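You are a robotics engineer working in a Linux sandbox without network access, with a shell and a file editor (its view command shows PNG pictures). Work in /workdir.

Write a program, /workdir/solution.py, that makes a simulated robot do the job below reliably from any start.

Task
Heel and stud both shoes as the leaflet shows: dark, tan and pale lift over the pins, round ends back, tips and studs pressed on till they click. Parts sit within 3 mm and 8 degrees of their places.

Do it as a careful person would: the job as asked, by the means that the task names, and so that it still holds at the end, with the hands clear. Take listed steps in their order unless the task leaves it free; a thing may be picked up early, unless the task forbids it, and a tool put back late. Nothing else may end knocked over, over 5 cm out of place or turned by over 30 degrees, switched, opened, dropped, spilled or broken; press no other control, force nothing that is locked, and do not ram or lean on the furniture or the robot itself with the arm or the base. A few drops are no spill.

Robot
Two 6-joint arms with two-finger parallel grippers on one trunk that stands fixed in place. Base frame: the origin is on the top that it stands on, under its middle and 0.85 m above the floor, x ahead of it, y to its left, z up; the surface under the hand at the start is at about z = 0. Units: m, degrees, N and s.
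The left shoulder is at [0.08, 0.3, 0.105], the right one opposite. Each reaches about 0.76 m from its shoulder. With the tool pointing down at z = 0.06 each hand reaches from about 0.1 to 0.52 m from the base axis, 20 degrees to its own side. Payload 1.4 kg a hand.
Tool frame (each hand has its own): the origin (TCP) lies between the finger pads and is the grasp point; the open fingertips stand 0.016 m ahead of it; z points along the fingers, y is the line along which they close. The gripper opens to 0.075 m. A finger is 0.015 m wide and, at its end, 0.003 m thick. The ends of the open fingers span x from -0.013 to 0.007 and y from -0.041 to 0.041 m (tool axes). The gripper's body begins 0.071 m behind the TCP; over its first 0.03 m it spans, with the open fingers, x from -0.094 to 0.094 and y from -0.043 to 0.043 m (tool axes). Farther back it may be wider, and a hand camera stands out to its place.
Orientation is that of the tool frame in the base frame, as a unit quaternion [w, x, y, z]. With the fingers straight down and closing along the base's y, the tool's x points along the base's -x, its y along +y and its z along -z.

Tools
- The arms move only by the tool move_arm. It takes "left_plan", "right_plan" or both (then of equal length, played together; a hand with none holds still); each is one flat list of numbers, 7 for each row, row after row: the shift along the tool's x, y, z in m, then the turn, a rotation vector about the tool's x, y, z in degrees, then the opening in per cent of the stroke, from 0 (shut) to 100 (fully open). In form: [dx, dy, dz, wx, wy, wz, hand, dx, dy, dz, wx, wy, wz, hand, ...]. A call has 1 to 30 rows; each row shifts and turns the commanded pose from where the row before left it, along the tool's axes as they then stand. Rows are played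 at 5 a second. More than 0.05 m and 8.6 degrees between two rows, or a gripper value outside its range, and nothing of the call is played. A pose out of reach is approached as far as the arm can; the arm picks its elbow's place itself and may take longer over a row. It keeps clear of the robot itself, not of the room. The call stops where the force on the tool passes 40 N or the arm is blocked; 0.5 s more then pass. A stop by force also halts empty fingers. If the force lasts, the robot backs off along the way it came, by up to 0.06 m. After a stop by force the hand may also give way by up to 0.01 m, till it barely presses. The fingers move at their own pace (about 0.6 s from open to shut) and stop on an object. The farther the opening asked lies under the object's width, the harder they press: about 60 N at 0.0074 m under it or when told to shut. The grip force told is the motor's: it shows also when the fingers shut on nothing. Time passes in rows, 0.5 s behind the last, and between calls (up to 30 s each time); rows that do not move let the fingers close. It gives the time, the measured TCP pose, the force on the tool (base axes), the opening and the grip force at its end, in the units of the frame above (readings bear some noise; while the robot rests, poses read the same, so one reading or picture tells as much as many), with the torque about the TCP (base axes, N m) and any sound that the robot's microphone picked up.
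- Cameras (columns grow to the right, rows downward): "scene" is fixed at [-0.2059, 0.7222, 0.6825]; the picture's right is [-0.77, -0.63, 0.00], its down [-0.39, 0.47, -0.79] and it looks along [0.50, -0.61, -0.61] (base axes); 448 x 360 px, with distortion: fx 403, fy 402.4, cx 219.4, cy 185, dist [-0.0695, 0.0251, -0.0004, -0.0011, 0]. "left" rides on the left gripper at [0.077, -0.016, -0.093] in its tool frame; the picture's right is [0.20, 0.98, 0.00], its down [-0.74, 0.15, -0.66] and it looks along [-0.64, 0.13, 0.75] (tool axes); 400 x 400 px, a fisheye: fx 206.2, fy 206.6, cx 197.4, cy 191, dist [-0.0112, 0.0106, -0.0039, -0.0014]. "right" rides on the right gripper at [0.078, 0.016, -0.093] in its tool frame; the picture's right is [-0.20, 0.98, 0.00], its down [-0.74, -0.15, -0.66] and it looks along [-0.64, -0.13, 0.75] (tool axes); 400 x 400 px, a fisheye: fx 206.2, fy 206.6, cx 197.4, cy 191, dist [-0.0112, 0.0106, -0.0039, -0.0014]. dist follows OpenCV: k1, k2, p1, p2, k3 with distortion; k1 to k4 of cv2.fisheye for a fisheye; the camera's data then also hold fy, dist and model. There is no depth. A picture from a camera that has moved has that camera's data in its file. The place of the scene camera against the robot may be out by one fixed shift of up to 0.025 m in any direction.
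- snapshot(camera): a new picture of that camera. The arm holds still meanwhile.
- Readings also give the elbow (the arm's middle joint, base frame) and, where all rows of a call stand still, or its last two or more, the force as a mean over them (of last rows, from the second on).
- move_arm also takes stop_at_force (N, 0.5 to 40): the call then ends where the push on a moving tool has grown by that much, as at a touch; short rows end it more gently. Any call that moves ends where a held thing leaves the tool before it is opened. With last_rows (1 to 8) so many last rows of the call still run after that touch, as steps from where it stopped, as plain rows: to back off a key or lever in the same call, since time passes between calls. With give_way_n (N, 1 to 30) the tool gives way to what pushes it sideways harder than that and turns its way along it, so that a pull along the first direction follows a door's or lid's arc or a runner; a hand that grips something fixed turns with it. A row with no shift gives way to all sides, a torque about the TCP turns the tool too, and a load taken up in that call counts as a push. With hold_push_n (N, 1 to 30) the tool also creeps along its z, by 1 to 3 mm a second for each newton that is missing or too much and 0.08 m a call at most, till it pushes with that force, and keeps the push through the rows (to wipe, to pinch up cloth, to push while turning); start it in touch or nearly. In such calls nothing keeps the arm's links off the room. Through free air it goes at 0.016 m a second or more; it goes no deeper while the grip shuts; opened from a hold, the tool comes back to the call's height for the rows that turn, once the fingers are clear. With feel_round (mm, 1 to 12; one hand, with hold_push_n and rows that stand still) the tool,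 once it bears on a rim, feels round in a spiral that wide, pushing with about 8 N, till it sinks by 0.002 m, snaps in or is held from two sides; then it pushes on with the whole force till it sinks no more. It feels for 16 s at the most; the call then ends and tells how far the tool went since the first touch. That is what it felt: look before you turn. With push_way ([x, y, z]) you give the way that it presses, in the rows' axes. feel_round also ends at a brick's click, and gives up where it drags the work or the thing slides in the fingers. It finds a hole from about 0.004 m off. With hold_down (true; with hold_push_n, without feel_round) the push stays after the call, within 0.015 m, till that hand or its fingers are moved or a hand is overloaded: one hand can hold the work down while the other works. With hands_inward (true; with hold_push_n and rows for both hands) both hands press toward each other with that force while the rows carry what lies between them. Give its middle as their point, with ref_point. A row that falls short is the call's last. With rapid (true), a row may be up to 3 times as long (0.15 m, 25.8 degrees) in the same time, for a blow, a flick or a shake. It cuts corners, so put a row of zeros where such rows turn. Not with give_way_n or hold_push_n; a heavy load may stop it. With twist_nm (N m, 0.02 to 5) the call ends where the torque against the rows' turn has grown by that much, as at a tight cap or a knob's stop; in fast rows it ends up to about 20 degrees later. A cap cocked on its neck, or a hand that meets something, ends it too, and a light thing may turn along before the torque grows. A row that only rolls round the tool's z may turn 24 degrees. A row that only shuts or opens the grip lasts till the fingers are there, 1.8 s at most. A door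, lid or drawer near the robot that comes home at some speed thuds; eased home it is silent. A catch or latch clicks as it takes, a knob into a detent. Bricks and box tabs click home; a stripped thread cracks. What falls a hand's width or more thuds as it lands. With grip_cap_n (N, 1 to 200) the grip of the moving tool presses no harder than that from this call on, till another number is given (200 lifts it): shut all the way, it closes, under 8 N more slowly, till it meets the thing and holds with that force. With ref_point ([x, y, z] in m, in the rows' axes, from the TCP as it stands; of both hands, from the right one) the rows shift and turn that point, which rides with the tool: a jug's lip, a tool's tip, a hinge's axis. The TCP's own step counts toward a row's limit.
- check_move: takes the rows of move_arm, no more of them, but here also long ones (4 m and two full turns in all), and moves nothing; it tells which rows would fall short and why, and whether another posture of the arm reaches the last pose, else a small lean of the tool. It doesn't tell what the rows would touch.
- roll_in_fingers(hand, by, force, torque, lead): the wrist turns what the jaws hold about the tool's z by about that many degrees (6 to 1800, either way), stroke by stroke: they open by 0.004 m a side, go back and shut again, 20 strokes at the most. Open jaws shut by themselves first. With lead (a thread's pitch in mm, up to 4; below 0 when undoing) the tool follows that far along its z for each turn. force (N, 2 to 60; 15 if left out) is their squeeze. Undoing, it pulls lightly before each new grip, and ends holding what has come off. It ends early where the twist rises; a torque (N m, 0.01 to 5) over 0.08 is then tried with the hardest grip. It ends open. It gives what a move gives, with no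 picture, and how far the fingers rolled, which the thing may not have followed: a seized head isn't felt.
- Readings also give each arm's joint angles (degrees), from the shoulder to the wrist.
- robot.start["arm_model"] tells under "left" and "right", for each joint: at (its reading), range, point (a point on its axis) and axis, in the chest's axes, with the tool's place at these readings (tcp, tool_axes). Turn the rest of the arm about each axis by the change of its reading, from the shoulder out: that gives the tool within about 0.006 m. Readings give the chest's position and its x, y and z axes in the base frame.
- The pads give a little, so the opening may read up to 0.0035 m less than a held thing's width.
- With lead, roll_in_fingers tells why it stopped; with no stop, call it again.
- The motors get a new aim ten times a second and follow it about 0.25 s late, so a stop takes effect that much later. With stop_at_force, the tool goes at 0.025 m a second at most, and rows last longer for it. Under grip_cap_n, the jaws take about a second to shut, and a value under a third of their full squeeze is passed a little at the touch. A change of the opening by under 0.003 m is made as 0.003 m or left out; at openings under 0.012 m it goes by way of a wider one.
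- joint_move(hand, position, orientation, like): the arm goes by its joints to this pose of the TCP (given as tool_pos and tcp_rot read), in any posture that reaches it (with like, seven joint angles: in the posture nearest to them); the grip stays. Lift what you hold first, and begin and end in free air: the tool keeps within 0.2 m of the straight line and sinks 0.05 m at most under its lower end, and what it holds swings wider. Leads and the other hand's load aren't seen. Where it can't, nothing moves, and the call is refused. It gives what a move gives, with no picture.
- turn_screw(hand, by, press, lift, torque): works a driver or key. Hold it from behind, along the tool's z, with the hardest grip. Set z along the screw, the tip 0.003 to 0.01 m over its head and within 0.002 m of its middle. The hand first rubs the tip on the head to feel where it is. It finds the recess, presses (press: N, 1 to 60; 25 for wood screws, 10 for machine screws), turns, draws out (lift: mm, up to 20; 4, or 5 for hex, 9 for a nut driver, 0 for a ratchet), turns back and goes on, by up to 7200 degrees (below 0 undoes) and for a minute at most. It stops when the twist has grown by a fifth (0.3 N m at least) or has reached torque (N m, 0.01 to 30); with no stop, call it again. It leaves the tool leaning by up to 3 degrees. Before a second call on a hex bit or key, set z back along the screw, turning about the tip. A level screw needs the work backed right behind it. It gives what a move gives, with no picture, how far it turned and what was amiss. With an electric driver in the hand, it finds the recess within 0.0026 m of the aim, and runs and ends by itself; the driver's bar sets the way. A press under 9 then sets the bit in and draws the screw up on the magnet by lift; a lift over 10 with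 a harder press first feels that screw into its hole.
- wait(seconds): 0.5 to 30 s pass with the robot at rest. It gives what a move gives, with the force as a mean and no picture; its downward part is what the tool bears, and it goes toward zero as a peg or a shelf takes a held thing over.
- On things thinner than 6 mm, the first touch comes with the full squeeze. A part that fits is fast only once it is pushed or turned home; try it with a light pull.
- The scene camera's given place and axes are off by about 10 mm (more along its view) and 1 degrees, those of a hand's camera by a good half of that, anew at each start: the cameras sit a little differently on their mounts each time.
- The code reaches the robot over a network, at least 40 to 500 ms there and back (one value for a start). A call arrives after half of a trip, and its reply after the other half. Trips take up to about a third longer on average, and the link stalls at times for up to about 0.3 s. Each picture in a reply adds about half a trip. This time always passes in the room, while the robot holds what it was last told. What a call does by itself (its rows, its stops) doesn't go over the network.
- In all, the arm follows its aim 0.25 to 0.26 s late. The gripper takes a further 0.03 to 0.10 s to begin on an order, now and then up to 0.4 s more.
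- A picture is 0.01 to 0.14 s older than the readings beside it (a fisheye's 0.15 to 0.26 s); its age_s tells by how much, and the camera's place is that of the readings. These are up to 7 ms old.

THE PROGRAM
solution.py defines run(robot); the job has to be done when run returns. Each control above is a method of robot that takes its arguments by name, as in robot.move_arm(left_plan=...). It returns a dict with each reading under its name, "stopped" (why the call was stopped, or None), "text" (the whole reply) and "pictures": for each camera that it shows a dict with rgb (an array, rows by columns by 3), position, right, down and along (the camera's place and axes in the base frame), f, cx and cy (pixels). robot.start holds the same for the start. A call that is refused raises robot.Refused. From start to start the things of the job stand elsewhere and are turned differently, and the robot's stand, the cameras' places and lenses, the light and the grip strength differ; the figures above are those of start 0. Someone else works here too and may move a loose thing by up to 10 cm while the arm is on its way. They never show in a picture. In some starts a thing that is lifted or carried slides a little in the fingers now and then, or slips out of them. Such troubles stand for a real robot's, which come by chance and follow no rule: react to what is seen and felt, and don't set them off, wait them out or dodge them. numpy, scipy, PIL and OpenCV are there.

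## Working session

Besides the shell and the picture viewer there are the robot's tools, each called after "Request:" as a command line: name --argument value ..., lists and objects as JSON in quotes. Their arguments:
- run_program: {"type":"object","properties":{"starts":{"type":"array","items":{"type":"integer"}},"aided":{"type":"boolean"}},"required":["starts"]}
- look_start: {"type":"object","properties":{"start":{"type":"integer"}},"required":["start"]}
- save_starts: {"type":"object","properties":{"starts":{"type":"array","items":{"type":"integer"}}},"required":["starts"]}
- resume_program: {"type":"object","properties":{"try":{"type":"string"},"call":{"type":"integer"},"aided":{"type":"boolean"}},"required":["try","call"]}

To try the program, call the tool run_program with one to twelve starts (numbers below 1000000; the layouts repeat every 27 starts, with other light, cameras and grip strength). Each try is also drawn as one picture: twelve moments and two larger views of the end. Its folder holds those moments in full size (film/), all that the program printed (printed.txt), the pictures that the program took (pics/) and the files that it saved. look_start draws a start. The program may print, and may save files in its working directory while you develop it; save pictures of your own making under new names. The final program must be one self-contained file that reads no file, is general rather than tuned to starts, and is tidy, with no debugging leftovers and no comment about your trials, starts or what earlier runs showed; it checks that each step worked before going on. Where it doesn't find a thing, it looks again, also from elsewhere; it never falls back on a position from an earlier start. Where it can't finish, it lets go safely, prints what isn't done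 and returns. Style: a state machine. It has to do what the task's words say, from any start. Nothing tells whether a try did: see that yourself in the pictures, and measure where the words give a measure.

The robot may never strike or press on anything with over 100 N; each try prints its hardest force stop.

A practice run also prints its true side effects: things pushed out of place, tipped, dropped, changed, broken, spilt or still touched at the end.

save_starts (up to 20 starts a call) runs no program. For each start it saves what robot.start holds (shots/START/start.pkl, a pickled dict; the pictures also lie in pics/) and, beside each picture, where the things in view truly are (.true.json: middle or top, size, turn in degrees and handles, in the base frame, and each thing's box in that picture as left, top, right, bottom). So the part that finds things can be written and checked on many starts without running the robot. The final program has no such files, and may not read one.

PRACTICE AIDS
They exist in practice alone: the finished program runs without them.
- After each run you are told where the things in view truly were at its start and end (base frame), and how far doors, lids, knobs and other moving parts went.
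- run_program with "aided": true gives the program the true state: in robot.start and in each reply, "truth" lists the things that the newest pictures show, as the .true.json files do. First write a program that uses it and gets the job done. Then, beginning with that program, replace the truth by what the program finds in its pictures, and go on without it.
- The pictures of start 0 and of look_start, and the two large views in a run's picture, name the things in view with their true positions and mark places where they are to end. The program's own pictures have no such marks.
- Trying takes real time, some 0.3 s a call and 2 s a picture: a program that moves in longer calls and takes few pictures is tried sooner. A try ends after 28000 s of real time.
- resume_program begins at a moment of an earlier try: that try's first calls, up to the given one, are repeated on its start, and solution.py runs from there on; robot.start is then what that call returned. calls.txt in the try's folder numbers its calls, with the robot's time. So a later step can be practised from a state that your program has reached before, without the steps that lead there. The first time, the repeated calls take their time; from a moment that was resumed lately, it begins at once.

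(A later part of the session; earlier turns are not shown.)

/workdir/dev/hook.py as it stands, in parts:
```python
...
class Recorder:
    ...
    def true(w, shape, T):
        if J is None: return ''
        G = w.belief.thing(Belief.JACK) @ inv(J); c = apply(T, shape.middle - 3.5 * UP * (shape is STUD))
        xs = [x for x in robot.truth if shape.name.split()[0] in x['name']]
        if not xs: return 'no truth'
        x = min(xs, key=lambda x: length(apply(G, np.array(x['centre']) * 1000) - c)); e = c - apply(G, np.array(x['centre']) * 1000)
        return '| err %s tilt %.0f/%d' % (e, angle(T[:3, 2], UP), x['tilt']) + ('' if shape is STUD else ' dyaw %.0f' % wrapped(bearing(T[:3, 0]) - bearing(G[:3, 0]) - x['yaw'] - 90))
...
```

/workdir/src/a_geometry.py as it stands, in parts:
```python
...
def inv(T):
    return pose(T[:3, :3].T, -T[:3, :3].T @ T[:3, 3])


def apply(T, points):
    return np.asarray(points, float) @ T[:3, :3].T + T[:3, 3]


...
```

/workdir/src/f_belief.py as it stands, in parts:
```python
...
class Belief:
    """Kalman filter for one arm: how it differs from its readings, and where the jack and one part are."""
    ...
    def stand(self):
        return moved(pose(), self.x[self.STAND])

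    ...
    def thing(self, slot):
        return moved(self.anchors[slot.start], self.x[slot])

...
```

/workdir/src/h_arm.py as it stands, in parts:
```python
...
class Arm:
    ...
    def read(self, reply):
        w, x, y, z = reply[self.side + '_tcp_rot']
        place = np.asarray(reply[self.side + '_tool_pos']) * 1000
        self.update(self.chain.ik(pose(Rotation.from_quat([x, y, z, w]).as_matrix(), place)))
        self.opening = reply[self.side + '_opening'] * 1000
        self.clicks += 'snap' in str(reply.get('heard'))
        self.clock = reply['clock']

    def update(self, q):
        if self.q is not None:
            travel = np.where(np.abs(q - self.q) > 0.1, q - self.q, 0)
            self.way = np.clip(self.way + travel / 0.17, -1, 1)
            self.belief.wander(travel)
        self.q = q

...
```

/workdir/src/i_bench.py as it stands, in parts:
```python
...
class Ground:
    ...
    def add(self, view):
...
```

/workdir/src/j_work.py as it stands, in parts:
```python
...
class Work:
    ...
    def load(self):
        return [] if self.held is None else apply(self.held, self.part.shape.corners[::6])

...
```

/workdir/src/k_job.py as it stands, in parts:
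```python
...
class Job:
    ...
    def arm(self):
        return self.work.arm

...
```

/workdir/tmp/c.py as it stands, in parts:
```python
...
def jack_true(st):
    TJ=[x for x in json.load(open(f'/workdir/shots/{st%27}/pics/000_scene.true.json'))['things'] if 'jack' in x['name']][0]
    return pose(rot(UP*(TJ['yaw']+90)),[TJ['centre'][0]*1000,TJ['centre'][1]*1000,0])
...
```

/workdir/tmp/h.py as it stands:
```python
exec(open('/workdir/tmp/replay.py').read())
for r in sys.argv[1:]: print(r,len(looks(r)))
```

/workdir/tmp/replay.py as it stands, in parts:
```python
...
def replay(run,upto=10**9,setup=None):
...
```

```bash
cd /workdir && cat src/k_job.py; cat build.sh mode.sh dev/hook.py dev/setup.py tmp/replay.py seq.py lg.sh tmp/ed.py
```

```text
# ---------------------------------------------------------------------------- the job

class Job:
    """The state machine.  Each state is a method that returns the next one."""
    JACK_VIEWS = [([250, 120, 215], -60, 35), ([215, 170, 188], -100, 27), ([205, 70, 212], -15, 34),
                  ([300, 150, 215], -70, 35), ([180, 120, 215], -50, 30)]
    TABLE_VIEWS = [([385, 290, 140], 0, 3), ([230, 215, 145], -26, 2), ([230, 370, 145], 18, 2),
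                   ([290, 300, 145], -50, 3), ([290, 300, 145], 50, 3), ([400, 230, 165], -40, 10),
                   ([330, 420, 145], 25, 3), ([170, 470, 145], 57, 3)]
    PARKING = ([300, 320, 150], 0, 15)
    MISSES = [(0, 0), (0, 0), (1.8, 0), (-1.8, 0), (0, 1.8), (0, -1.8), (3, 0), (-3, 0)]
    MOST_GRIPS, MOST_STOPS, MOST_TIME = 9, 25, 3600

    def __init__(self, robot):
        self.jack = Jack()
        self.todo = self.jack.places()
        self.heels, self.studs = HeelWork(robot, 'left', self.jack), StudWork(robot, 'right', self.jack)
        self.work = self.heels
        self.grip, self.doubts = None, []
        self.grips = self.searches = self.misses = self.taps = self.clicks = self.stops = 0

    @property
    def arm(self):
        return self.work.arm

    @property
    def bench(self):
        return self.work.bench

    @property
    def shape(self):
        return self.todo[0][0]

    @property
    def place(self):
        return self.todo[0][1]

    def run(self):
        state = self.calibrate
        while state:
            try:
                state = state()
            except (Stopped, self.arm.robot.Refused):
                self.stops += 1
                state = self.recover if self.stops < self.MOST_STOPS else None
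        self.report()

    def calibrate(self):
        """Find the jack, and with it how the arm and its camera differ from their readings."""
        work, arm = self.work, self.arm
        work.sight(None, Fingers(arm.opening), arm.look(), 0.5)
        good = 0
        for view_pose in self.JACK_VIEWS:
            self.bench.travel(work.pose(*view_pose))
            view = arm.look()
            if work.see_jack(view) if good else work.find_jack(view):
                good += 1
                self.bench.ground.add(view)
            if good == 3:
                return self.survey
        return self.survey if good >= 2 else self.give_up

    def survey(self):
        """Map the arm's side of the table and list the loose parts there."""
        for view_pose in self.TABLE_VIEWS[:3][::-1]:
            self.look_from(view_pose)
        return self.choose

    def look_from(self, view_pose):
        """Take stock from a pose, or from as near to it as there is room."""
        poses = [shifted(self.work.pose(*view_pose), [0, self.arm.chain.sign * out, up])
                 for out, up in ((0, 0), (15, 0), (30, 5), (45, 10), (60, 10), (0, 20), (-30, 10))]
        costs = [np.maximum(10 - self.bench.gaps(self.arm.belief.joints(T), Hand.STROKE).min(), 0) for T in poses]
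        if min(costs) > 12:
            return
        self.bench.travel(poses[np.argmin(costs)], Hand.STROKE)
        view = self.arm.look()
        self.bench.ground.add(view)
        self.work.take_stock(view)
        self.bench.ground.rebuild(self.bench.parts)

    def search(self):
        """No part for the next place is known: look from elsewhere."""
        views = self.TABLE_VIEWS + self.JACK_VIEWS
        if self.searches >= 2 * len(views):
            return self.give_up
        self.look_from(views[self.searches % len(views)])
        self.searches += 1
        return self.choose

    def choose(self):
        """Pick the part for the next place that is easiest to take."""
        work = self.work
        if self.grips >= self.MOST_GRIPS or self.arm.clock > self.MOST_TIME:
            return self.give_up
        ranked = []
        for part in self.bench.parts:
            plans = work.plan(part, False) if part.shape is self.shape and part.failures < 4 else []
            if plans:
                ranked.append((plans[0][0] + 40 * part.failures + 60 * (part.seen < 2), part))
        if not ranked:
            return self.search
        work.part = min(ranked, key=lambda pair: pair[0])[1]
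        return self.reach

    def reach(self):
        """Settle on a grip, go over the part and look whether it is still as known."""
        work, arm, part = self.work, self.arm, self.work.part
        self.grip = None
        for _, grip in work.plan(part)[:8]:
            T, held = work.grip_pose(part, grip)
            if arm.allows([shifted(T, 55 * UP), T]):
                self.grip = grip
                break
        if self.grip is None:
            part.failures += 2
            return self.choose
        self.bench.travel(shifted(T, 55 * UP), work.opening(part.shape, held))
        view = arm.look()
        work.take_stock(view)
        work.begin_tracking(part)
        if not work.locate(part, view):
            return self.forget
        if part not in self.bench.parts:
            self.bench.parts.append(part)
        return self.close_in if self.grip_suits(held) else self.rethink

    def grip_suits(self, planned):
        work, part = self.work, self.work.part
        T, held = work.grip_pose(part, self.grip)
        turn = (inv(T) @ part.T)[:3, 2]
        return (angle(turn, planned[:3, 2]) < 20 and angle(held[:3, 2], planned[:3, 2]) < 9
                and work.grip_cost(part, self.grip)[0] < work.HARD)

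    def rethink(self):
        self.work.part.failures += 0.4
        return self.choose

    def forget(self):
        """The part is not where it was: drop it from the list and look around."""
        self.bench.parts = [part for part in self.bench.parts if part is not self.work.part]
        self.work.held = None
        return self.choose

    def close_in(self):
        """Come down on the part in steps, correcting by a picture after each."""
        work, arm, part = self.work, self.arm, self.work.part
        planned = work.grip_pose(part, self.grip)[1]
        for height, pace in ((18, 10), (0, 4), (0, 2), (0, 2)):
            arm.steer(shifted(work.grip_pose(part, self.grip)[0], height * UP), pace)
            found = work.locate(part, arm.look())
            if height and not found:
                return self.forget
            if not self.grip_suits(planned):
                arm.rise(30)
                return self.rethink
            error = difference(arm.tool, work.grip_pose(part, self.grip)[0])
            if not height and (not found or abs(error[2]) < 0.9 and length(error[:2]) < 1.8):
                break
        return self.grasp

    def grasp(self):
        """Shut the fingers, lift the part and check that it came along."""
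        work, arm, part = self.work, self.arm, self.work.part
        self.grips += 1
        held = inv(arm.tool) @ part.T
        work.held = pose(work.grip_pose(part, self.grip)[1][:3, :3], held[:3, 3])
        work.held[1, 3] -= apply(work.held, part.shape.middle)[1]
        arm.fingers(0, grip_cap_n=work.SQUEEZE)
        if not work.grips_part():
            arm.fingers(work.opening(part.shape, work.held))
            work.held, part.outlines = None, []
            part.failures += 1
            arm.rise(30)
            return self.choose
        self.bench.parts.remove(part)
        arm.rise(30, 8)
        return self.route

    def route(self):
        """Decide, from how the part sits in the fingers, whether it can be fitted so."""
        work = self.work
        if not work.measure(self.arm.look()):
            return self.lose
        return self.carry if work.ready(work.held) else self.turn

    def turn(self):
        """Lay the part down so that the next grip is a better one."""
        work, arm, part = self.work, self.arm, self.work.part
        ways = (way for way in work.ways_down(part, work.held)[:10] if arm.allows([shifted(way[1], 25 * UP), way[1]]))
        _, T, settled = next(ways, (0, part.T @ inv(work.held), part.T))
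        released = T @ work.held
        self.bench.travel(shifted(T, 25 * UP), load=work.load())
        if not work.measure(arm.look()):
            return self.lose
        arm.steer(shifted(released @ inv(work.held), -2 * UP), 4)
        settled = shifted(settled, ((arm.tool @ work.held)[:3, 3] - released[:3, 3]) * [1, 1, 0])
        arm.fingers(work.opening(part.shape, work.held))
        part.T, part.outlines, part.seen, work.held = settled, [], 3, None
        self.bench.parts.append(part)
        arm.rise(30, 10)
        work.begin_tracking(part)
        work.locate(part, arm.look())
        return self.choose

    def carry(self):
        work = self.work
        self.bench.travel(work.hover(self.place, 16) @ inv(work.held), load=work.load())
        view = self.arm.look()
        if not work.measure(view):
            return self.lose
        work.see_jack(view)
        self.misses = 0
        return self.fit

    def fit(self):
        """Get the part onto its pins or into its hole, aiming a little differently after a miss."""
        work, arm = self.work, self.arm
        if work.thread(self.place, self.MISSES[self.misses]):
            return self.seat
        if not work.grips_part():
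            return self.lose
        self.misses += 1
        arm.rise((work.hover(self.place, 14) - arm.tool @ work.held)[2, 3], 6)
        arm.anchor()
        if not work.measure(arm.look()):
            return self.lose
        return self.fit if self.misses < len(self.MISSES) and work.ready(work.held) else self.turn

    def seat(self):
        """Press a tip or stud home, and let go."""
        work, arm = self.work, self.arm
        self.clicks, self.taps = arm.clicks, 0
        if self.shape in (TIP, STUD):
            arm.press(work.held[:3, 3], 27)
        arm.fingers(work.width(self.shape, work.held) + 9)
        work.held = None
        arm.rise(25, 8)
        return self.verify

    def verify(self):
        """Check by a picture that the part is in its place, and by its click that it is fast."""
        work, arm = self.work, self.arm
        view = arm.look()
        work.see_jack(view)
        there = work.in_place(self.place, view)
        fast = arm.clicks > self.clicks or self.shape not in (TIP, STUD)
        if there and fast:
            return self.advance
        if there and self.taps < 3:
            return self.tap
        if there or self.shape in (TIP, STUD) and fast:
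            self.doubts.append(self.name(self.todo[0]))
            return self.advance
        return self.lose

    def tap(self):
        """Press on the part with the shut fingertips."""
        work, arm = self.work, self.arm
        self.taps += 1
        top, heading, lean = work.tap_pose(self.place)
        at = Hand.CORNERS[0] - X
        arm.steer(tool_pose(top + 16 * UP, heading, lean, at), 10, 0)
        arm.anchor()
        work.see_jack(arm.look())
        top = work.tap_pose(self.place)[0]
        arm.steer(tool_pose(top - 3 * UP, heading, lean, at), 3)
        arm.press(at, 28 + 2 * self.taps)
        arm.rise(28, 8, 30)
        return self.verify

    def advance(self):
        """Go on to the next place, with the other arm when the heels are done."""
        self.jack.fitted.append(self.todo.pop(0))
        self.grips = self.searches = 0
        if self.todo and (self.shape is not STUD or self.work is self.studs):
            return self.choose
        self.park()
        if not self.todo:
            return None
        self.work = self.studs
        return self.calibrate

    def lose(self):
        """The part has left the fingers: look for it anew."""
        self.work.held = None
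        self.arm.rise(15, 8, min(self.arm.opening + 25, Hand.STROKE))
        return self.survey

    def recover(self):
        """A move was stopped: get clear, and go on from what the fingers hold."""
        work, arm = self.work, self.arm
        arm.anchor()
        holding = work.held is not None and work.grips_part()
        arm.rise(np.clip(190 - arm.tool[2, 3], 0, 35), 8)
        if holding:
            return self.route
        if work.part:
            work.part.failures += 1
        work.held = None
        return self.calibrate if self.bench.to_jack is None else self.survey

    def give_up(self):
        self.park()

    def park(self):
        self.bench.travel(self.work.pose(*self.PARKING), Hand.STROKE)

    @staticmethod
    def name(item):
        shape, place = item
        return f"{shape.name} on the {'left' if place[1, 3] > 0 else 'right'} shoe"

    def report(self):
        for doubt in self.doubts:
            print('Not confirmed:', doubt)
        for item in self.todo:
            print('Not done:', self.name(item))
        if not self.todo and not self.doubts:
            print('Both shoes are heeled and studded.')


def run(robot):
    Job(robot).run()
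#!/bin/bash
# ./build.sh            -> clean solution.py ; ./build.sh dev/hook.py [more] -> practice build
cd /workdir; cat src/*.py "$@" > solution.py; python3 -m py_compile solution.py
#!/bin/bash
# mode.sh MOST_TIME layout...  : practice build; the named layouts skip to the studs
python3 - "$@" <<'P'
import sys,json
keys=[]
for n in sys.argv[2:]:
    t=json.load(open(f'/workdir/shots/{int(n)%27}/pics/000_scene.true.json'))['things']
    j=[x for x in t if 'jack' in x['name']][0]; keys.append((j['centre'][0],j['centre'][1],j['yaw']))
open('/workdir/dev/setup.py','w').write(f'''
def SETUP(job):
    Job.MOST_TIME = {sys.argv[1]}
    j = [x for x in job.arm.robot.start.get('truth') or [] if 'jack' in x['name']]
    if j and (j[0]['centre'][0], j[0]['centre'][1], j[0]['yaw']) in {keys}:
        del job.todo[:8]
        job.work = job.studs
''')
P
/workdir/build.sh dev/hook.py dev/setup.py


# ======== practice hook
import pickle, time, traceback
np.set_printoptions(precision=1, suppress=True, linewidth=220)
LOG, OUT = [], open('verbose.txt', 'w')
def note(*a): print(*a, file=OUT, flush=True)
def strip(r):
    if not isinstance(r, dict): return r
    r = dict(r)
    if r.get('pictures'): r['pictures'] = {k: dict(p, rgb=cv2.imencode('.png', np.asarray(p['rgb']))[1]) for k, p in r['pictures'].items()}
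    return r
class Recorder:
    def __init__(s, robot): s.robot, s.start, s.Refused = robot, robot.start, robot.Refused; LOG.append(('start', {}, strip(robot.start))); s.truth = robot.start.get('truth') or []; s.clock = 0
    def __getattr__(s, name):
        def call(**kw):
            try: r = getattr(s.robot, name)(**kw)
            except s.robot.Refused as ex: LOG.append((name, kw, str(ex))); note('   REFUSED', name, ex); raise
            LOG.append((name, kw, strip(r))); s.truth = r.get('truth') or s.truth; s.clock = r.get('clock', s.clock)
            if r.get('stopped'): note('   STOPPED', name, r['stopped'])
            if r.get('heard'): note('   HEARD', r['heard'], 'call', len(LOG) - 1)
            return r
        return call
def wrap(cls, name, after, before=None):
    f = getattr(cls, name)
    def g(s, *a, **k):
        pre = before(s, *a, **k) if before else None
        r = f(s, *a, **k); after(s, r, pre, *a, **k); return r
    g.__name__ = name; setattr(cls, name, g)
def hook(robot):
    TJ = [x for x in robot.truth if 'jack' in x['name']]
    J = pose(rot(UP * (TJ[0]['yaw'] + 90)), [TJ[0]['centre'][0] * 1000, TJ[0]['centre'][1] * 1000, 0]) if TJ else None
    def true(w, shape, T):
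        if J is None: return ''
        G = w.belief.thing(Belief.JACK) @ inv(J); c = apply(T, shape.middle - 3.5 * UP * (shape is STUD))
        xs = [x for x in robot.truth if shape.name.split()[0] in x['name']]
        if not xs: return 'no truth'
        x = min(xs, key=lambda x: length(apply(G, np.array(x['centre']) * 1000) - c)); e = c - apply(G, np.array(x['centre']) * 1000)
        return '| err %s tilt %.0f/%d' % (e, angle(T[:3, 2], UP), x['tilt']) + ('' if shape is STUD else ' dyaw %.0f' % wrapped(bearing(T[:3, 0]) - bearing(G[:3, 0]) - x['yaw'] - 90))
    F = []
    wrap(Sighting, '__init__', lambda s, r, p, *a, **k: F.append('%.2f/%d/h%d/s%.1f' % (s.share, s.count, s.holes, s.surprise)))
    wrap(Outline, '__init__', lambda s, r, p, *a, **k: F.append('o%d' % s.agreed))
    clear = lambda *a, **k: F.clear()
    wrap(Work, 'see_jack', lambda s, r, p, v: note('   jack', r, *F, '#%d' % (len(LOG) - 1), *([] if s.held is None else ['held at', (inv(s.on_jack(JOB.place)) @ s.arm.tool @ s.held)[:3, 3], true(s, s.part.shape, s.arm.tool @ s.held)])), clear)
    wrap(Work, 'find_jack', lambda s, r, p, v: note('   find_jack', r, *F, s.belief.thing(Belief.JACK)[:3, 3]), clear)
    wrap(Work, 'take_stock', lambda s, r, p, v: note('   stock #%d' % (len(LOG) - 1), *['%s(%.0f,%.0f|%.0f)x%d' % (q.shape.name[:2], *q.middle[:2], angle(q.T[:3, 2], UP) if q.shape is STUD else bearing(q.T[:3, 0]), q.seen) for q in s.bench.parts]))
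    wrap(Work, 'plan', lambda s, r, p, part, thorough=True: thorough and note('   plan', part.shape.name, part.middle, ['%.0f:%.0f/%.0f' % (c, *g) for c, g in r[:3]]))
    wrap(Work, 'ways_down', lambda s, r, p, part, held: s.held is not None and note('   ways', ['%.0f:%s t%.0f' % (c, T[:3, 3], angle(S[:3, 2], UP)) for c, T, S in r[:2]]))
    for W in (HeelWork, StudWork):
        wrap(W, 'locate', lambda s, r, p, part, v: note('   locate', r, *F, '#%d' % (len(LOG) - 1), part.middle, 'off', (s.arm.tool - s.grip_pose(part, JOB.grip)[0])[:3, 3], true(s, part.shape, part.T)), clear)
        wrap(W, 'measure', lambda s, r, p, v: note('   measure', r, *F, '#%d' % (len(LOG) - 1), 'open %.1f' % s.arm.opening, s.held[:3, 3], 'slant %.0f' % StudWork.slant(s.held)), clear)
        wrap(W, 'thread', lambda s, r, p, place, miss: note('   thread', r, miss, (inv(s.on_jack(place)) @ s.arm.tool @ s.held)[:3, 3], true(s, s.part.shape, s.arm.tool @ s.held)))
        wrap(W, 'in_place', lambda s, r, p, place, v: note('   in_place', r, *F, '#%d' % (len(LOG) - 1), true(s, s.part.shape, s.on_jack(place))), clear)
    wrap(Arm, 'wobble', lambda s, r, p, *a: note('   wobble', a[1:], (s.tool - p)[:3, 3]), lambda s, *a: s.tool)
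    wrap(Arm, 'press', lambda s, r, p, *a: note('   press', a[1:], difference(s.tool, p), LOG[-2][2].get(s.side + '_force')), lambda s, *a: s.tool)
    for name in 'calibrate survey search choose reach rethink forget close_in grasp route turn carry fit seat verify tap advance lose recover give_up'.split():
        wrap(Job, name, lambda *a: None, lambda s, name=name: note('%s t=%.0f call=%d todo=%d' % (name.upper(), robot.clock, len(LOG) - 1, len(s.todo))) or STATES.append(name))
STATES = []
def run(robot):
    global JOB
    robot = Recorder(robot); t = time.time(); hook(robot); JOB = Job(robot)
    try: SETUP(JOB) if 'SETUP' in globals() else None; JOB.run()
    except Exception: print(traceback.format_exc()[-900:]); note(traceback.format_exc())
    finally:
        pickle.dump(LOG, open('log.pkl', 'wb'))
        print('real %.0f robot %.0f cpu %.0f' % (time.time() - t, robot.clock, time.process_time()), {k: STATES.count(k) for k in 'search rethink forget grasp turn fit tap lose recover'.split() if k in STATES})

def SETUP(job):
    Job.MOST_TIME = 600
    j = [x for x in job.arm.robot.start.get('truth') or [] if 'jack' in x['name']]
    if j and (j[0]['centre'][0], j[0]['centre'][1], j[0]['yaw']) in [(0.234, 0.044, -90.0), (0.235, 0.058, -90.0), (0.235, 0.058, -90.0), (0.279, 0.045, -92.0)]:
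        del job.todo[:8]
        job.work = job.studs
# job=replay(run,call): replays a recorded run with the run's own source; NS holds that source's names; setup(NS) may patch it
exec(open('/workdir/tmp/c.py').read())
import os
class End(BaseException): pass
def unstrip(r):
    r=dict(r)
    if r.get('pictures'): r['pictures']={k:dict(p,rgb=cv2.imdecode(p['rgb'],-1)) for k,p in r['pictures'].items()}
    return r
class Replay:
    class Refused(Exception): pass
    def __init__(s,run,upto): s.log=pickle.load(open(run+'/log.pkl','rb')); s.start=unstrip(s.log[0][2]); s.n=0; s.upto=upto; s.truth=s.start.get('truth') or []; s.clock=0
    def __getattr__(s,name):
        def call(**kw):
            if s.n+1>min(s.upto,len(s.log)-1): raise End()
            s.n+=1
            if s.log[s.n][0]!=name: print('diverged at',s.n,name,s.log[s.n][0]); raise End()
            r=s.log[s.n][2]
            if isinstance(r,str): raise s.Refused(r)
            s.truth=r.get('truth') or s.truth
            return unstrip(r)
        return call
def replay(run,upto=10**9,setup=None):
    global NS
    run=run if '/' in run else '/workdir/runs/'+run
    src=open(run+'/solution.py').read(); NS={'__name__':'old'}
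    exec(compile(src.split('# ======== practice hook')[0],'old.py','exec'),NS)
    if 'def SETUP' in src: exec(src[src.index('def SETUP'):],NS)
    if setup: setup(NS)
    job=NS['JOB']=NS['Job'](Replay(run,upto))
    try: NS.get('SETUP',id)(job); job.run()
    except End: pass
    except Exception as e: print('crash',repr(e))
    return job
def renew(o,memo=None):
    """Turn objects of the run's source into objects of the present one."""
    memo={} if memo is None else memo
    if id(o) in memo: return memo[id(o)]
    for k in 'DARK TAN PALE TIP STUD'.split():
        if o is NS[k]: return globals()[k]
    if isinstance(o,(list,tuple)): return type(o)(renew(x,memo) for x in o)
    if type(o).__module__=='old':
        n=memo[id(o)]=object.__new__(globals()[type(o).__name__]); n.__dict__.update({k:renew(v,memo) for k,v in o.__dict__.items()}); return n
    return o
def why(b,T,opening,but,floor=-1):
    q=b.arm.belief.joints(T)
    if q is None: return print('  unreachable')
    g=b.gaps(q,opening,but,floor=floor); c,r=Hand.balls(opening,b.arm.chain.sign); print('  q',q,'cost %.0f'%b.cost(T,opening,but,floor))
    for k in np.argsort(g)[:3]:
        if g[k]>0: break
        if k<len(c):
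            p=apply(T,c[k:k+1]); print('  ball',c[k],'at',p[0],'gap %.1f'%g[k],'things %.1f'%b.distance(p,but)[0],'beside',b.ground.beside(p)[:,0])
        else: print('  extra',k-len(c),g[k])
def map_picture(b,name='tmp/a.png',scale=1.5):
    f=b.ground.fields; im=np.zeros(f.shape[1:]+(3,),np.uint8); im[:]=(90,140,190)
    for k,c in enumerate([(230,230,230),(0,200,255),(255,120,0),(0,0,255)]): im[f[k]<0]=c
    for p in b.parts: cv2.polylines(im,[b.ground.cells(apply(p.T,p.shape.rim))[:,::-1].astype(np.int32)],True,(0,0,0))
    im=im[::-1,::-1][60:400]; im=cv2.resize(im[:,30:380] if b.arm.chain.sign>0 else im[:,380:730],None,fx=scale,fy=scale,interpolation=0)
    if name: cv2.imwrite('/workdir/'+name,im)
    return im
def harvest(run):
    """Records of every look: picture call, final pose, state, held part and truth in the arm's frame."""
    recs=[]
    def setup(N):
        look=N['Arm'].look
        def close():
            if recs and 'pose' not in recs[-1]:
                r=recs[-1]; job=N['JOB']; w=job.work; v=r.pop('view'); J=w.belief.thing(Belief.JACK)
                r.update(pose=v.pose,free=np.packbits(v.free),mount=w.belief.mount(),J=J,held=w.held,tool=w.arm.tool,shape=w.part and w.part.shape.name,T=w.part and w.part.T,todo=len(job.todo),side=w.arm.side,opening=w.arm.opening)
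        def new(s,*a):
            close(); v=look(s,*a); f=sys._getframe(1); names=[]
            while f: names.append(f.f_code.co_name); f=f.f_back
            recs.append(dict(run=run,n=s.robot.n,view=v,by=names[0],state=names[names.index('run')-1],truth=s.robot.truth,pic=s.robot.log[s.robot.n][2]['pictures'][s.side])); return v
        N['Arm'].look=new
        play=N['Arm'].play
        N['Arm'].play=lambda s,*a,**k:(close(),play(s,*a,**k))[1]
    replay(run,setup=setup); recs=[r for r in recs if 'pose' in r]
    pickle.dump(recs,open(f'/workdir/runs/{run}/looks.pkl','wb')); return recs
def looks(*runs):
    out=[]
    for run in runs:
        f=f'/workdir/runs/{run}/looks.pkl'; out+=pickle.load(open(f,'rb')) if os.path.exists(f) else harvest(run)
    return out
def view_of(r):
    v=View(dict(r['pic'],rgb=cv2.imdecode(r['pic']['rgb'],-1))); v.pose=r['pose']; v.free=np.unpackbits(r['free']).reshape(v.free.shape)>0; return v
def truths(r,word=''):
    G=r['J']@inv(jack_true(int(r['run'].split('start')[1])))
    return [(x['name'],apply(G,np.array(x['centre'])*1000),x['tilt'],x['yaw']+90+bearing(G[:3,0])) for x in r['truth'] if word in x['name']]
import sys,re
# one line per place: the states passed
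for d in sys.argv[1:]:
    print('==',d); line=''; t0=0
    for l in open(f'runs/{d}/verbose.txt'):
        m=re.match(r'([A-Z_]+) t=(\d+) call=(\d+) todo=(\d+)',l)
        if m:
            s=m[1].lower()
            if s in('choose','close_in','route','verify','carry'): continue
            if s=='advance':
                print('%2d %3ds'%(17-int(m[4]),int(m[2])-t0),line); line=''; t0=int(m[2]); continue
            line+={'reach':'r%s'%m[3],'grasp':'g','fit':'f','seat':'s','search':'?'}.get(s,s.upper() if s in('lose','recover','forget','tap','rethink','give_up') else s)+' '
        elif 'STOPPED' in l: line+='[STOP] '
        elif 'thud' in l: line+='[thud] '
    print('   ',line[:300])
#!/bin/bash
# lg.sh run from to : compact log between calls
awk -v a=$2 -v b=$3 '/^[A-Z_]+ t=/{split($3,c,"=");n=c[2]+0} n>=a&&n<=b' runs/$1/verbose.txt | grep -v "stock\|^CHOOSE\|^CLOSE_IN\|^ROUTE" | sed -E 's/ +/ /g; s/\[ /[/g; s/ todo=[0-9]+//; s/\(the readings.*//; s/; the commanded.*//' | cut -c1-${4:-150}
def sub(f,*pairs):
    f='/workdir/'+(f if '/' in f else [p for p in __import__('glob').glob('src/%s_*.py'%f,root_dir='/workdir')][0]); s=open(f).read()
    for a,b in zip(pairs[::2],pairs[1::2]):
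        assert s.count(a)==1,(f,s.count(a),a)
        s=s.replace(a,b)
    open(f,'w').write(s)
```

```bash
cd /workdir; ls runs | tail -30; cat tmp/c.py
```

```text
004_start0
005_start0
006_start0
006_start13
007_start13
008_start13
009_start0
010_start0
011_start0
012_start0
013_start0
014_start0
015_start0
016_start0
017_start0
018_start2
018_start24
018_start4
018_start6
019_start0
020_start0
020_start24
021_start0
021_start1
021_start2
021_start24
021_start3
021_start4
021_start5
021_start6
import sys,pickle,json,glob,time
for f in sorted(glob.glob('/workdir/src/*.py')): exec(compile(open(f).read(),f,'exec'))
np.set_printoptions(precision=2,suppress=True,linewidth=190)
def pics(run): return [e for e in pickle.load(open(run+'/log.pkl','rb')) if e['kind']=='pic']
def draw(v,items,s=2,crop=(0,0,400,250),text=''):
    x0,y0,x1,y1=crop; im=cv2.resize(np.clip(v.colour[y0:y1,x0:x1,::-1],0,255).astype(np.uint8),None,fx=s,fy=s,interpolation=cv2.INTER_CUBIC)
    for px,c in items:
        for p in px: cv2.circle(im,tuple(((p-[x0,y0]+.5)*s-.5).round().astype(int).tolist()),0 if s<3 else 1,c,-1)
    cv2.putText(im,text,(2,11),0,.4,(0,255,255),1); return im
def sheet(ims,cols,name='tmp/a.png'):
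    ims=list(ims)
    while len(ims)%cols: ims.append(ims[0]*0)
    cv2.imwrite('/workdir/'+name,np.vstack([np.hstack(ims[i:i+cols]) for i in range(0,len(ims),cols)]))
def jack_true(st):
    TJ=[x for x in json.load(open(f'/workdir/shots/{st%27}/pics/000_scene.true.json'))['things'] if 'jack' in x['name']][0]
    return pose(rot(UP*(TJ['yaw']+90)),[TJ['centre'][0]*1000,TJ['centre'][1]*1000,0])
def view_of(e):
    v=View(e['pic']); v.pose=e['pose']; ch=Chain(e['side']); M=ch.camera@moved(pose(),e['x'][Belief.MOUNT])
    for f in Hand.fingers(e['opening']): v.free&=~v.cover(apply(inv(M),f),2)
    return v
```

```bash
cd /workdir && python3 seq.py 021_start0 021_start1 021_start3 021_start5 021_start6 021_start24 021_start2 021_start4 | cut -c1-260
```

```text
== 021_start0
 9  87s calibrate survey r16 g f f s 
10  67s r58 g f f s 
11  50s r104 g f s 
12 116s r138 FORGET r142 g f [STOP] RECOVER survey r175 RETHINK r179 g f s 
13 173s r213 g r226 RETHINK r230 g r243 FORGET r248 g r263 g turn r286 g turn r305 g f s 
14 119s r337 FORGET r341 g turn r364 g turn r387 g f s TAP 
    GIVE_UP 
== 021_start1
 9  71s calibrate survey r13 g f s [STOP] TAP 
10  82s r47 g turn r70 g f s 
11 111s r104 g f turn r137 g f s TAP 
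12 114s r174 g turn r193 FORGET r197 g turn r216 RETHINK r220 g f s 
13  55s r250 g f s TAP 
14  69s r286 g turn r307 g f s 
15  76s r336 FORGET r340 g turn r361 g f s 
    r387 FORGET r391 g GIVE_UP 
== 021_start3
 9  90s calibrate survey r16 g f f s 
10  52s r60 g f s 
11  52s r94 FORGET r98 g f s 
12  49s r128 FORGET r132 g f s 
13  59s r158 g f s TAP 
14  70s r199 FORGET r203 FORGET r207 g f s TAP 
15 179s r247 FORGET r251 FORGET r255 g turn r276 g r291 RETHINK r295 g turn r319 RETHINK r323 g r338 g f s 
    r372 FORGET ? r381 RETHINK r385 RETHINK r389 RETHINK r393 g GIVE_UP 
== 021_start5
    calibrate survey r16 FORGET r22 g f f s TAP TAP [STOP] 
== 021_start6
 9  82s calibrate survey r16 g f s [STOP] TAP 
10  42s r58 g f s 
11  64s r83 g r98 g f s 
12 242s r128 FORGET r132 RETHINK r145 g r158 RETHINK r162 g turn [STOP] RECOVER turn r189 g r205 g turn r225 g r238 g [STOP] RECOVER survey r263 g f s 
    r289 RETHINK r300 RETHINK r304 g turn r323 [STOP] RECOVER survey [STOP] RECOVER survey [STOP] RECOVER survey [STOP] RECOVER survey [STOP] RECOVER survey [STOP] RECOVER survey [STOP] RECOVER survey [STOP] RECOVER survey [STOP] RECOVER survey [STOP] RECOVER 
== 021_start24
 1 111s calibrate survey ? ? r16 g turn r39 g f f s 
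 2  51s ? ? ? r81 g f s 
 3  73s r104 g turn r127 g f s 
 4  69s r154 g turn r173 g f s 
 5  30s r202 g f s 
 6  73s r223 FORGET r227 FORGET r231 g turn r252 g f s 
 7  75s r275 g f f f s 
 8  50s r326 g f s 
 9  82s calibrate survey r374 g f s 
    GIVE_UP 
== 021_start2
 1  82s calibrate survey r16 g turn r35 g f f s 
 2  74s ? ? ? r78 g turn r99 g f s 
 3  29s r126 g f s 
 4  49s r153 g turn r172 g f s 
 5  27s r193 g f s 
 6  58s r218 FORGET r222 g turn r241 g f s 
 7 195s r268 g f s TAP TAP LOSE survey r325 g turn r344 g f f turn r396 g f [thud] f s 
 8  96s ? ? ? ? ? ? ? ? ? ? ? ? ? r480 g f s 
    calibrate survey GIVE_UP 
== 021_start4
 1  98s calibrate survey r16 g turn r35 g f s 
    r60 r62 ? ? ? ? ? ? ? ? ? ? ? ? ? ? ? ? ? ? ? ? ? ? ? ? ? ? ? GIVE_UP 
```

```bash
cd /workdir && ./lg.sh 021_start0 20 110 170
```

```text
 locate True o27 #22 [371. -159.3 10.5] off [1. 0.5 17.4] | err [-0.8 0.2 -0.9] tilt 0/0
 locate True o22 #24 [370.8 -159.6 10.8] off [-0.7 0.8 -0.8] | err [-1. -0.1 -0.7] tilt 0/0
GRASP t=36 call=24
 measure True o11 #27 open 15.8 [2. 1.2 13.1] slant 35
CARRY t=40 call=27
 measure True o9 #30 open 15.8 [3. -0. 12.4] slant 37
 jack True 0.97/28/h4/s1.1 #30 held at [-0.1 2.2 27. ] | err [2.3 -1.2 0.4] tilt 14/16
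FIT t=45 call=30
 measure True o14 #32 open 15.8 [3.5 2. 14.4] slant 36
 jack True 0.89/25/h2/s0.7 #32 held at [1.3 3.1 5.9] | err [0.7 0.8 -0.6] tilt 15/16
 measure True o13 #34 open 15.8 [3.7 2.1 14.5] slant 37
 jack True 0.94/30/h4/s0.7 #34 held at [-1. 1.4 11. ] | err [0.4 1. -1.6] tilt 14/16
 measure True o15 #36 open 15.8 [3.8 2. 14.3] slant 36
 jack True 0.94/30/h4/s0.6 #36 held at [-1.7 2.7 11.5] | err [0.7 0.4 -1. ] tilt 16/17
 measure True o16 #40 open 15.8 [4. 1.8 14.4] slant 33
 jack True 0.97/31/h3/s2.3 #40 held at [-4.4 0.1 4.5] | err [0.8 0.3 -2.1] tilt 7/5
 thread False (0, 0) [-4.4 0.1 4.5] | err [0.8 0.3 -2.1] tilt 7/5
 measure True o14 #43 open 15.8 [3.3 1.9 13.9] slant 36
FIT t=65 call=43
 measure True o15 #45 open 16.3 [3.2 1.8 13.8] slant 36
 jack True 0.93/28/h3/s0.9 #45 held at [0.8 0.7 5.4] | err [0.2 0.3 -1.1] tilt 13/14
 measure True o14 #47 open 16.6 [3.4 2. 14. ] slant 35
 jack True 0.93/27/h2/s0.7 #47 held at [-0.7 0.9 5.5] | err [0.7 0.6 -1. ] tilt 16/16
 measure True o14 #49 open 16.6 [3.6 1.5 13.7] slant 36
 jack True 0.94/29/h4/s0.8 #49 held at [1.8 2.1 13.5] | err [1.2 0.7 -1.1] tilt 15/16
 measure True o19 #53 open 16.6 [3.2 1.3 13.5] slant 38
 jack True 0.97/29/h3/s1.5 #53 held at [-0.1 -0.2 -0.2] | err [0.9 -0.3 -1.8] tilt 1/3
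 thread True (0, 0) [-0.1 -0.2 -0.2] | err [0.9 -0.3 -1.8] tilt 1/3
SEAT t=81 call=53
 HEARD snap call 54
 press (27,) [0.4 0.4 -0.7 -0.1 -0.1 0.1] [-2.1, -3.7, 13.4]
VERIFY t=87 call=57
 jack True 0.85/23/h3/s1.2 #58
 in_place True o35 #58 | err [1. -0.2 -0.7] tilt 0/0
ADVANCE t=87 call=58
REACH t=87 call=58
 plan stud [367.1 -246.3 10.1] ['0:12/35', '0:0/35', '0:24/35']
 locate True #62 [367.5 -246.7 8.4] off [-1.2 0.2 57.6] | err [2. 4. -3.2] tilt 0/0
 locate True o36 #64 [366.3 -246.2 9.8] off [-0.6 1.2 15. ] | err [0.8 4.5 -1.8] tilt 0/0
 locate True o36 #66 [365.9 -246.7 10.3] off [-0.6 -1. -1.3] | err [0.4 3.9 -1.3] tilt 0/0
 locate True o36 #68 [365.3 -246.7 10.6] off [-0.2 1.2 -0.9] | err [-0.2 3.9 -0.9] tilt 0/0
 locate True o35 #70 [365. -246.8 10.7] off [-0.9 -1. -1. ] | err [-0.5 3.8 -0.8] tilt 0/0
GRASP t=104 call=70
 measure True o18 #73 open 15.8 [2.3 1.5 14.3] slant 35
CARRY t=108 call=73
 measure True o18 #76 open 15.8 [2.1 1.9 14.6] slant 35
 jack True 0.97/30/h3/s0.8 #76 held at [-2.2 3.3 23.2] | err [0.2 -0. -0.4] tilt 15/15
FIT t=113 call=76
 measure True o16 #78 open 15.8 [2.4 2. 14.8] slant 36
 jack True 0.97/32/h2/s0.6 #78 held at [2.4 -0.2 7.7] | err [-0.3 -0.7 -0.9] tilt 13/14
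 measure True o14 #80 open 15.8 [2.6 2. 15. ] slant 34
 jack True 0.91/30/h1/s1.7 #80 held at [0.3 0.6 6.4] | err [-0.4 -0.6 -2.1] tilt 16/16
 measure True o17 #82 open 15.8 [2.5 2. 14.8] slant 36
 jack True 0.94/32/h3/s1.2 #82 held at [2.3 0.8 11.8] | err [-0.4 -0.6 -0.7] tilt 14/15
 measure True o14 #86 open 16.6 [2.6 1.7 14.6] slant 33
 jack True 0.91/31/h2/s2.2 #86 held at [0.6 -0.5 5. ] | err [-0.3 -1.4 -1.7] tilt 5/6
 thread False (0, 0) [0.6 -0.5 5. ] | err [-0.3 -1.4 -1.7] tilt 5/6
 measure True o14 #89 open 16.6 [2.1 1.5 14.2] slant 32
FIT t=132 call=89
 measure True o16 #91 open 16.6 [2.2 1.4 14.3] slant 31
 jack True 1.00/33/h2/s1.1 #91 held at [2. 0.3 7.4] | err [0.3 -1. -1.1] tilt 15/14
 measure True o17 #93 open 16.6 [2.1 1.4 14.3] slant 31
 jack True 0.97/34/h3/s0.4 #93 held at [0. 0.5 11.3] | err [0.4 -0.8 -1.3] tilt 15/14
 measure True o16 #95 open 16.6 [2. 1.3 14.3] slant 31
 jack True 0.94/32/h3/s0.9 #95 held at [1.7 2. 9.3] | err [0. -1.4 -1.2] tilt 14/13
 measure True o17 #99 open 16.6 [1.9 1.3 14.2] slant 37
 jack True 0.89/31/h2/s1.2 #99 held at [-0.4 -0.7 0.3] | err [0.5 -1. -1.3] tilt 4/4
 thread True (0, 0) [-0.4 -0.7 0.3] | err [0.5 -1. -1.3] tilt 4/4
SEAT t=147 call=99
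 HEARD snap call 100
 press (27,) [0.3 0.1 -0.6 -0.1 -0. 0.1] [1.7, 2.3, 17.1]
VERIFY t=154 call=103
 jack True 0.77/27/h2/s1.5 #104
 in_place True o36 #104 | err [1. -0.2 -0.7] tilt 0/0
ADVANCE t=154 call=104
REACH t=154 call=104
 plan stud [332.2 -164.2 16.9] ['0:24/35', '0:36/35', '0:12/35']
 locate True #108 [331.6 -166.2 17.4] off [0.6 0.2 52.4] | err [1.4 3.4 -2.2] tilt 0/0
 locate True o30 #110 [331.4 -166.4 18. ] off [-0.7 -0.6 14.7] | err [1.2 3.3 -1.6] tilt 0/0
 locate True o33 #112 [331. -166.5 18.4] off [-1.1 -1.2 -2.9] | err [0.8 3.2 -1.2] tilt 0/0
 locate True o34 #114 [330.5 -166.7 18.5] off [1.4 -0.1 2.1] | err [0.3 3. -1. ] tilt 0/0
 locate True o32 #116 [330.8 -166.4 18.3] off [-0.7 0.3 0.3] | err [0.6 3.2 -1.2] tilt 0/0
```

```bash
cd /workdir && cat > tmp/t1.py <<'E'
import json,collections
C=collections.Counter()
for n in range(27):
    seen=set()
    for cam in ('scene','right'):
        for x in json.load(open(f'/workdir/shots/{n}/pics/000_{cam}.true.json'))['things']:
            if 'stud' in x['name'] and 'rack' not in x['name'] and tuple(x['centre']) not in seen:
                seen.add(tuple(x['centre'])); C[(round(x['tilt']/5)*5, round(x['centre'][2]*1000))]+=1
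print(sorted(C.items()))
E
python3 tmp/t1.py; python3 - <<'E'
import json
for x in json.load(open('/workdir/shots/0/pics/000_scene.true.json'))['things']: print(x)
E
```

```text
[((0, 8), 98), ((0, 16), 41), ((0, 20), 4), ((40, 15), 8), ((90, 9), 6), ((90, 17), 6), ((150, 10), 1), ((160, 10), 1), ((180, 8), 19)]
{'name': 'shoe jack', 'centre': [0.235, 0.058, 0.07], 'size': [0.281, 0.235, 0.14], 'yaw': -90.0, 'tilt': 0, 'foot_top_z': [0.0, 0.14], 'box': [195, 130, 315, 236]}
{'name': 'dark heel lift', 'centre': [0.171, 0.415, 0.01], 'size': [0.058, 0.057, 0.01], 'yaw': -176.0, 'tilt': 11, 'foot_top_z': [0.0, 0.021], 'box': [157, 286, 192, 319]}
{'name': 'tan heel lift', 'centre': [0.268, 0.351, 0.013], 'size': [0.054, 0.055, 0.01], 'yaw': -106.0, 'tilt': 0, 'foot_top_z': [0.008, 0.018], 'box': [143, 247, 172, 273]}
{'name': 'pale heel lift', 'centre': [0.395, 0.363, 0.013], 'size': [0.05, 0.053, 0.01], 'yaw': -90.0, 'tilt': 0, 'foot_top_z': [0.008, 0.018], 'box': [102, 227, 130, 248]}
{'name': 'dark heel lift', 'centre': [0.309, 0.268, 0.013], 'size': [0.058, 0.057, 0.01], 'yaw': -90.0, 'tilt': 0, 'foot_top_z': [0.008, 0.018], 'box': [155, 219, 185, 243]}
{'name': 'tan heel lift', 'centre': [0.394, 0.268, 0.013], 'size': [0.054, 0.055, 0.01], 'yaw': -90.0, 'tilt': 0, 'foot_top_z': [0.008, 0.018], 'box': [132, 206, 159, 226]}
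{'name': 'pale heel lift', 'centre': [0.228, 0.268, 0.013], 'size': [0.05, 0.053, 0.01], 'yaw': -90.0, 'tilt': 0, 'foot_top_z': [0.008, 0.018], 'box': [183, 236, 210, 259]}
{'name': 'rubber heel tip', 'centre': [0.274, 0.442, 0.013], 'size': [0.047, 0.052, 0.009], 'yaw': 44.0, 'tilt': 0, 'foot_top_z': [0.008, 0.017], 'box': [114, 275, 138, 299]}
{'name': 'sole stud', 'centre': [0.249, -0.22, 0.016], 'size': [0.018, 0.018, 0.016], 'yaw': -133.0, 'tilt': 0, 'foot_top_z': [0.008, 0.024], 'box': [296, 148, 303, 154]}
{'name': 'sole stud', 'centre': [0.148, -0.218, 0.008], 'size': [0.018, 0.018, 0.016], 'yaw': 173.0, 'tilt': 180, 'foot_top_z': [0.0, 0.016], 'box': [325, 164, 332, 170]}
{'name': 'sole stud', 'centre': [0.371, -0.157, 0.008], 'size': [0.018, 0.018, 0.016], 'yaw': -109.0, 'tilt': 0, 'foot_top_z': [0.0, 0.016]}
{'name': 'rubber heel tip', 'centre': [0.357, 0.458, 0.013], 'size': [0.047, 0.052, 0.009], 'yaw': -90.0, 'tilt': 0, 'foot_top_z': [0.008, 0.017], 'box': [79, 258, 108, 282]}
{'name': 'sole stud', 'centre': [0.364, -0.321, 0.008], 'size': [0.018, 0.018, 0.016], 'yaw': 48.0, 'tilt': 180, 'foot_top_z': [0.0, 0.016], 'box': [282, 127, 287, 132]}
{'name': 'sole stud', 'centre': [0.367, -0.244, 0.008], 'size': [0.018, 0.018, 0.016], 'yaw': -81.0, 'tilt': 0, 'foot_top_z': [0.0, 0.016]}
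{'name': 'sole stud', 'centre': [0.245, -0.403, 0.008], 'size': [0.018, 0.018, 0.016], 'yaw': -95.0, 'tilt': 0, 'foot_top_z': [0.0, 0.016], 'box': [325, 128, 331, 133]}
{'name': 'sole stud', 'centre': [0.331, -0.163, 0.016], 'size': [0.018, 0.018, 0.016], 'yaw': 159.0, 'tilt': 0, 'foot_top_z': [0.008, 0.024]}
```

```bash
cd /workdir && cat > tmp/t2.py <<'E'
exec(open('/workdir/tmp/replay.py').read())
R=[]
for run in sys.argv[1:]:
    J0=jack_true(int(run.split('start')[1]))
    def setup(N):
        est=N['StudWork'].estimate
        def new(s,part):
            est(s,part); f=sys._getframe(1); names=[]
            while f: names.append(f.f_code.co_name); f=f.f_back
            G=s.belief.thing(Belief.JACK)@inv(J0)
            tr=[(apply(G,np.array(x['centre'])*1000),x['tilt'],x['centre'][2]*1000) for x in s.arm.robot.truth if 'sole stud' in x['name']]
            os_=[]
            for o in part.outlines[-6:]:
                c=object.__new__(Outline); c.__dict__.update({k:v for k,v in o.__dict__.items() if k not in('view','free')}); os_.append(c.__dict__)
            R.append(dict(run=run,n=s.arm.robot.n,by=names[0],state=names[names.index('run')-1],outlines=os_,T=part.T,truth=tr,stand=s.belief.stand()))
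        N['StudWork'].estimate=new
    replay(run,setup=setup)
pickle.dump(R,open('/workdir/tmp/est_%s.pkl'%sys.argv[1],'wb')); print(len(R))
E
(python3 tmp/t2.py 021_start0 021_start1 021_start5 & python3 tmp/t2.py 021_start3 021_start6 021_start24; wait)
```

```text
Not done: stud on the right shoe
Not done: stud on the right shoe
Not done: stud on the right shoe
crash TypeError("unsupported operand type(s) for -: 'NoneType' and 'float'")
335
Not done: stud on the right shoe
Not done: stud on the right shoe
Not done: stud on the right shoe
Not done: stud on the right shoe
Not done: stud on the right shoe
Not done: stud on the left shoe
Not done: stud on the left shoe
Not done: stud on the left shoe
Not done: stud on the right shoe
Not done: stud on the right shoe
Not done: stud on the right shoe
Not done: stud on the right shoe
363
```

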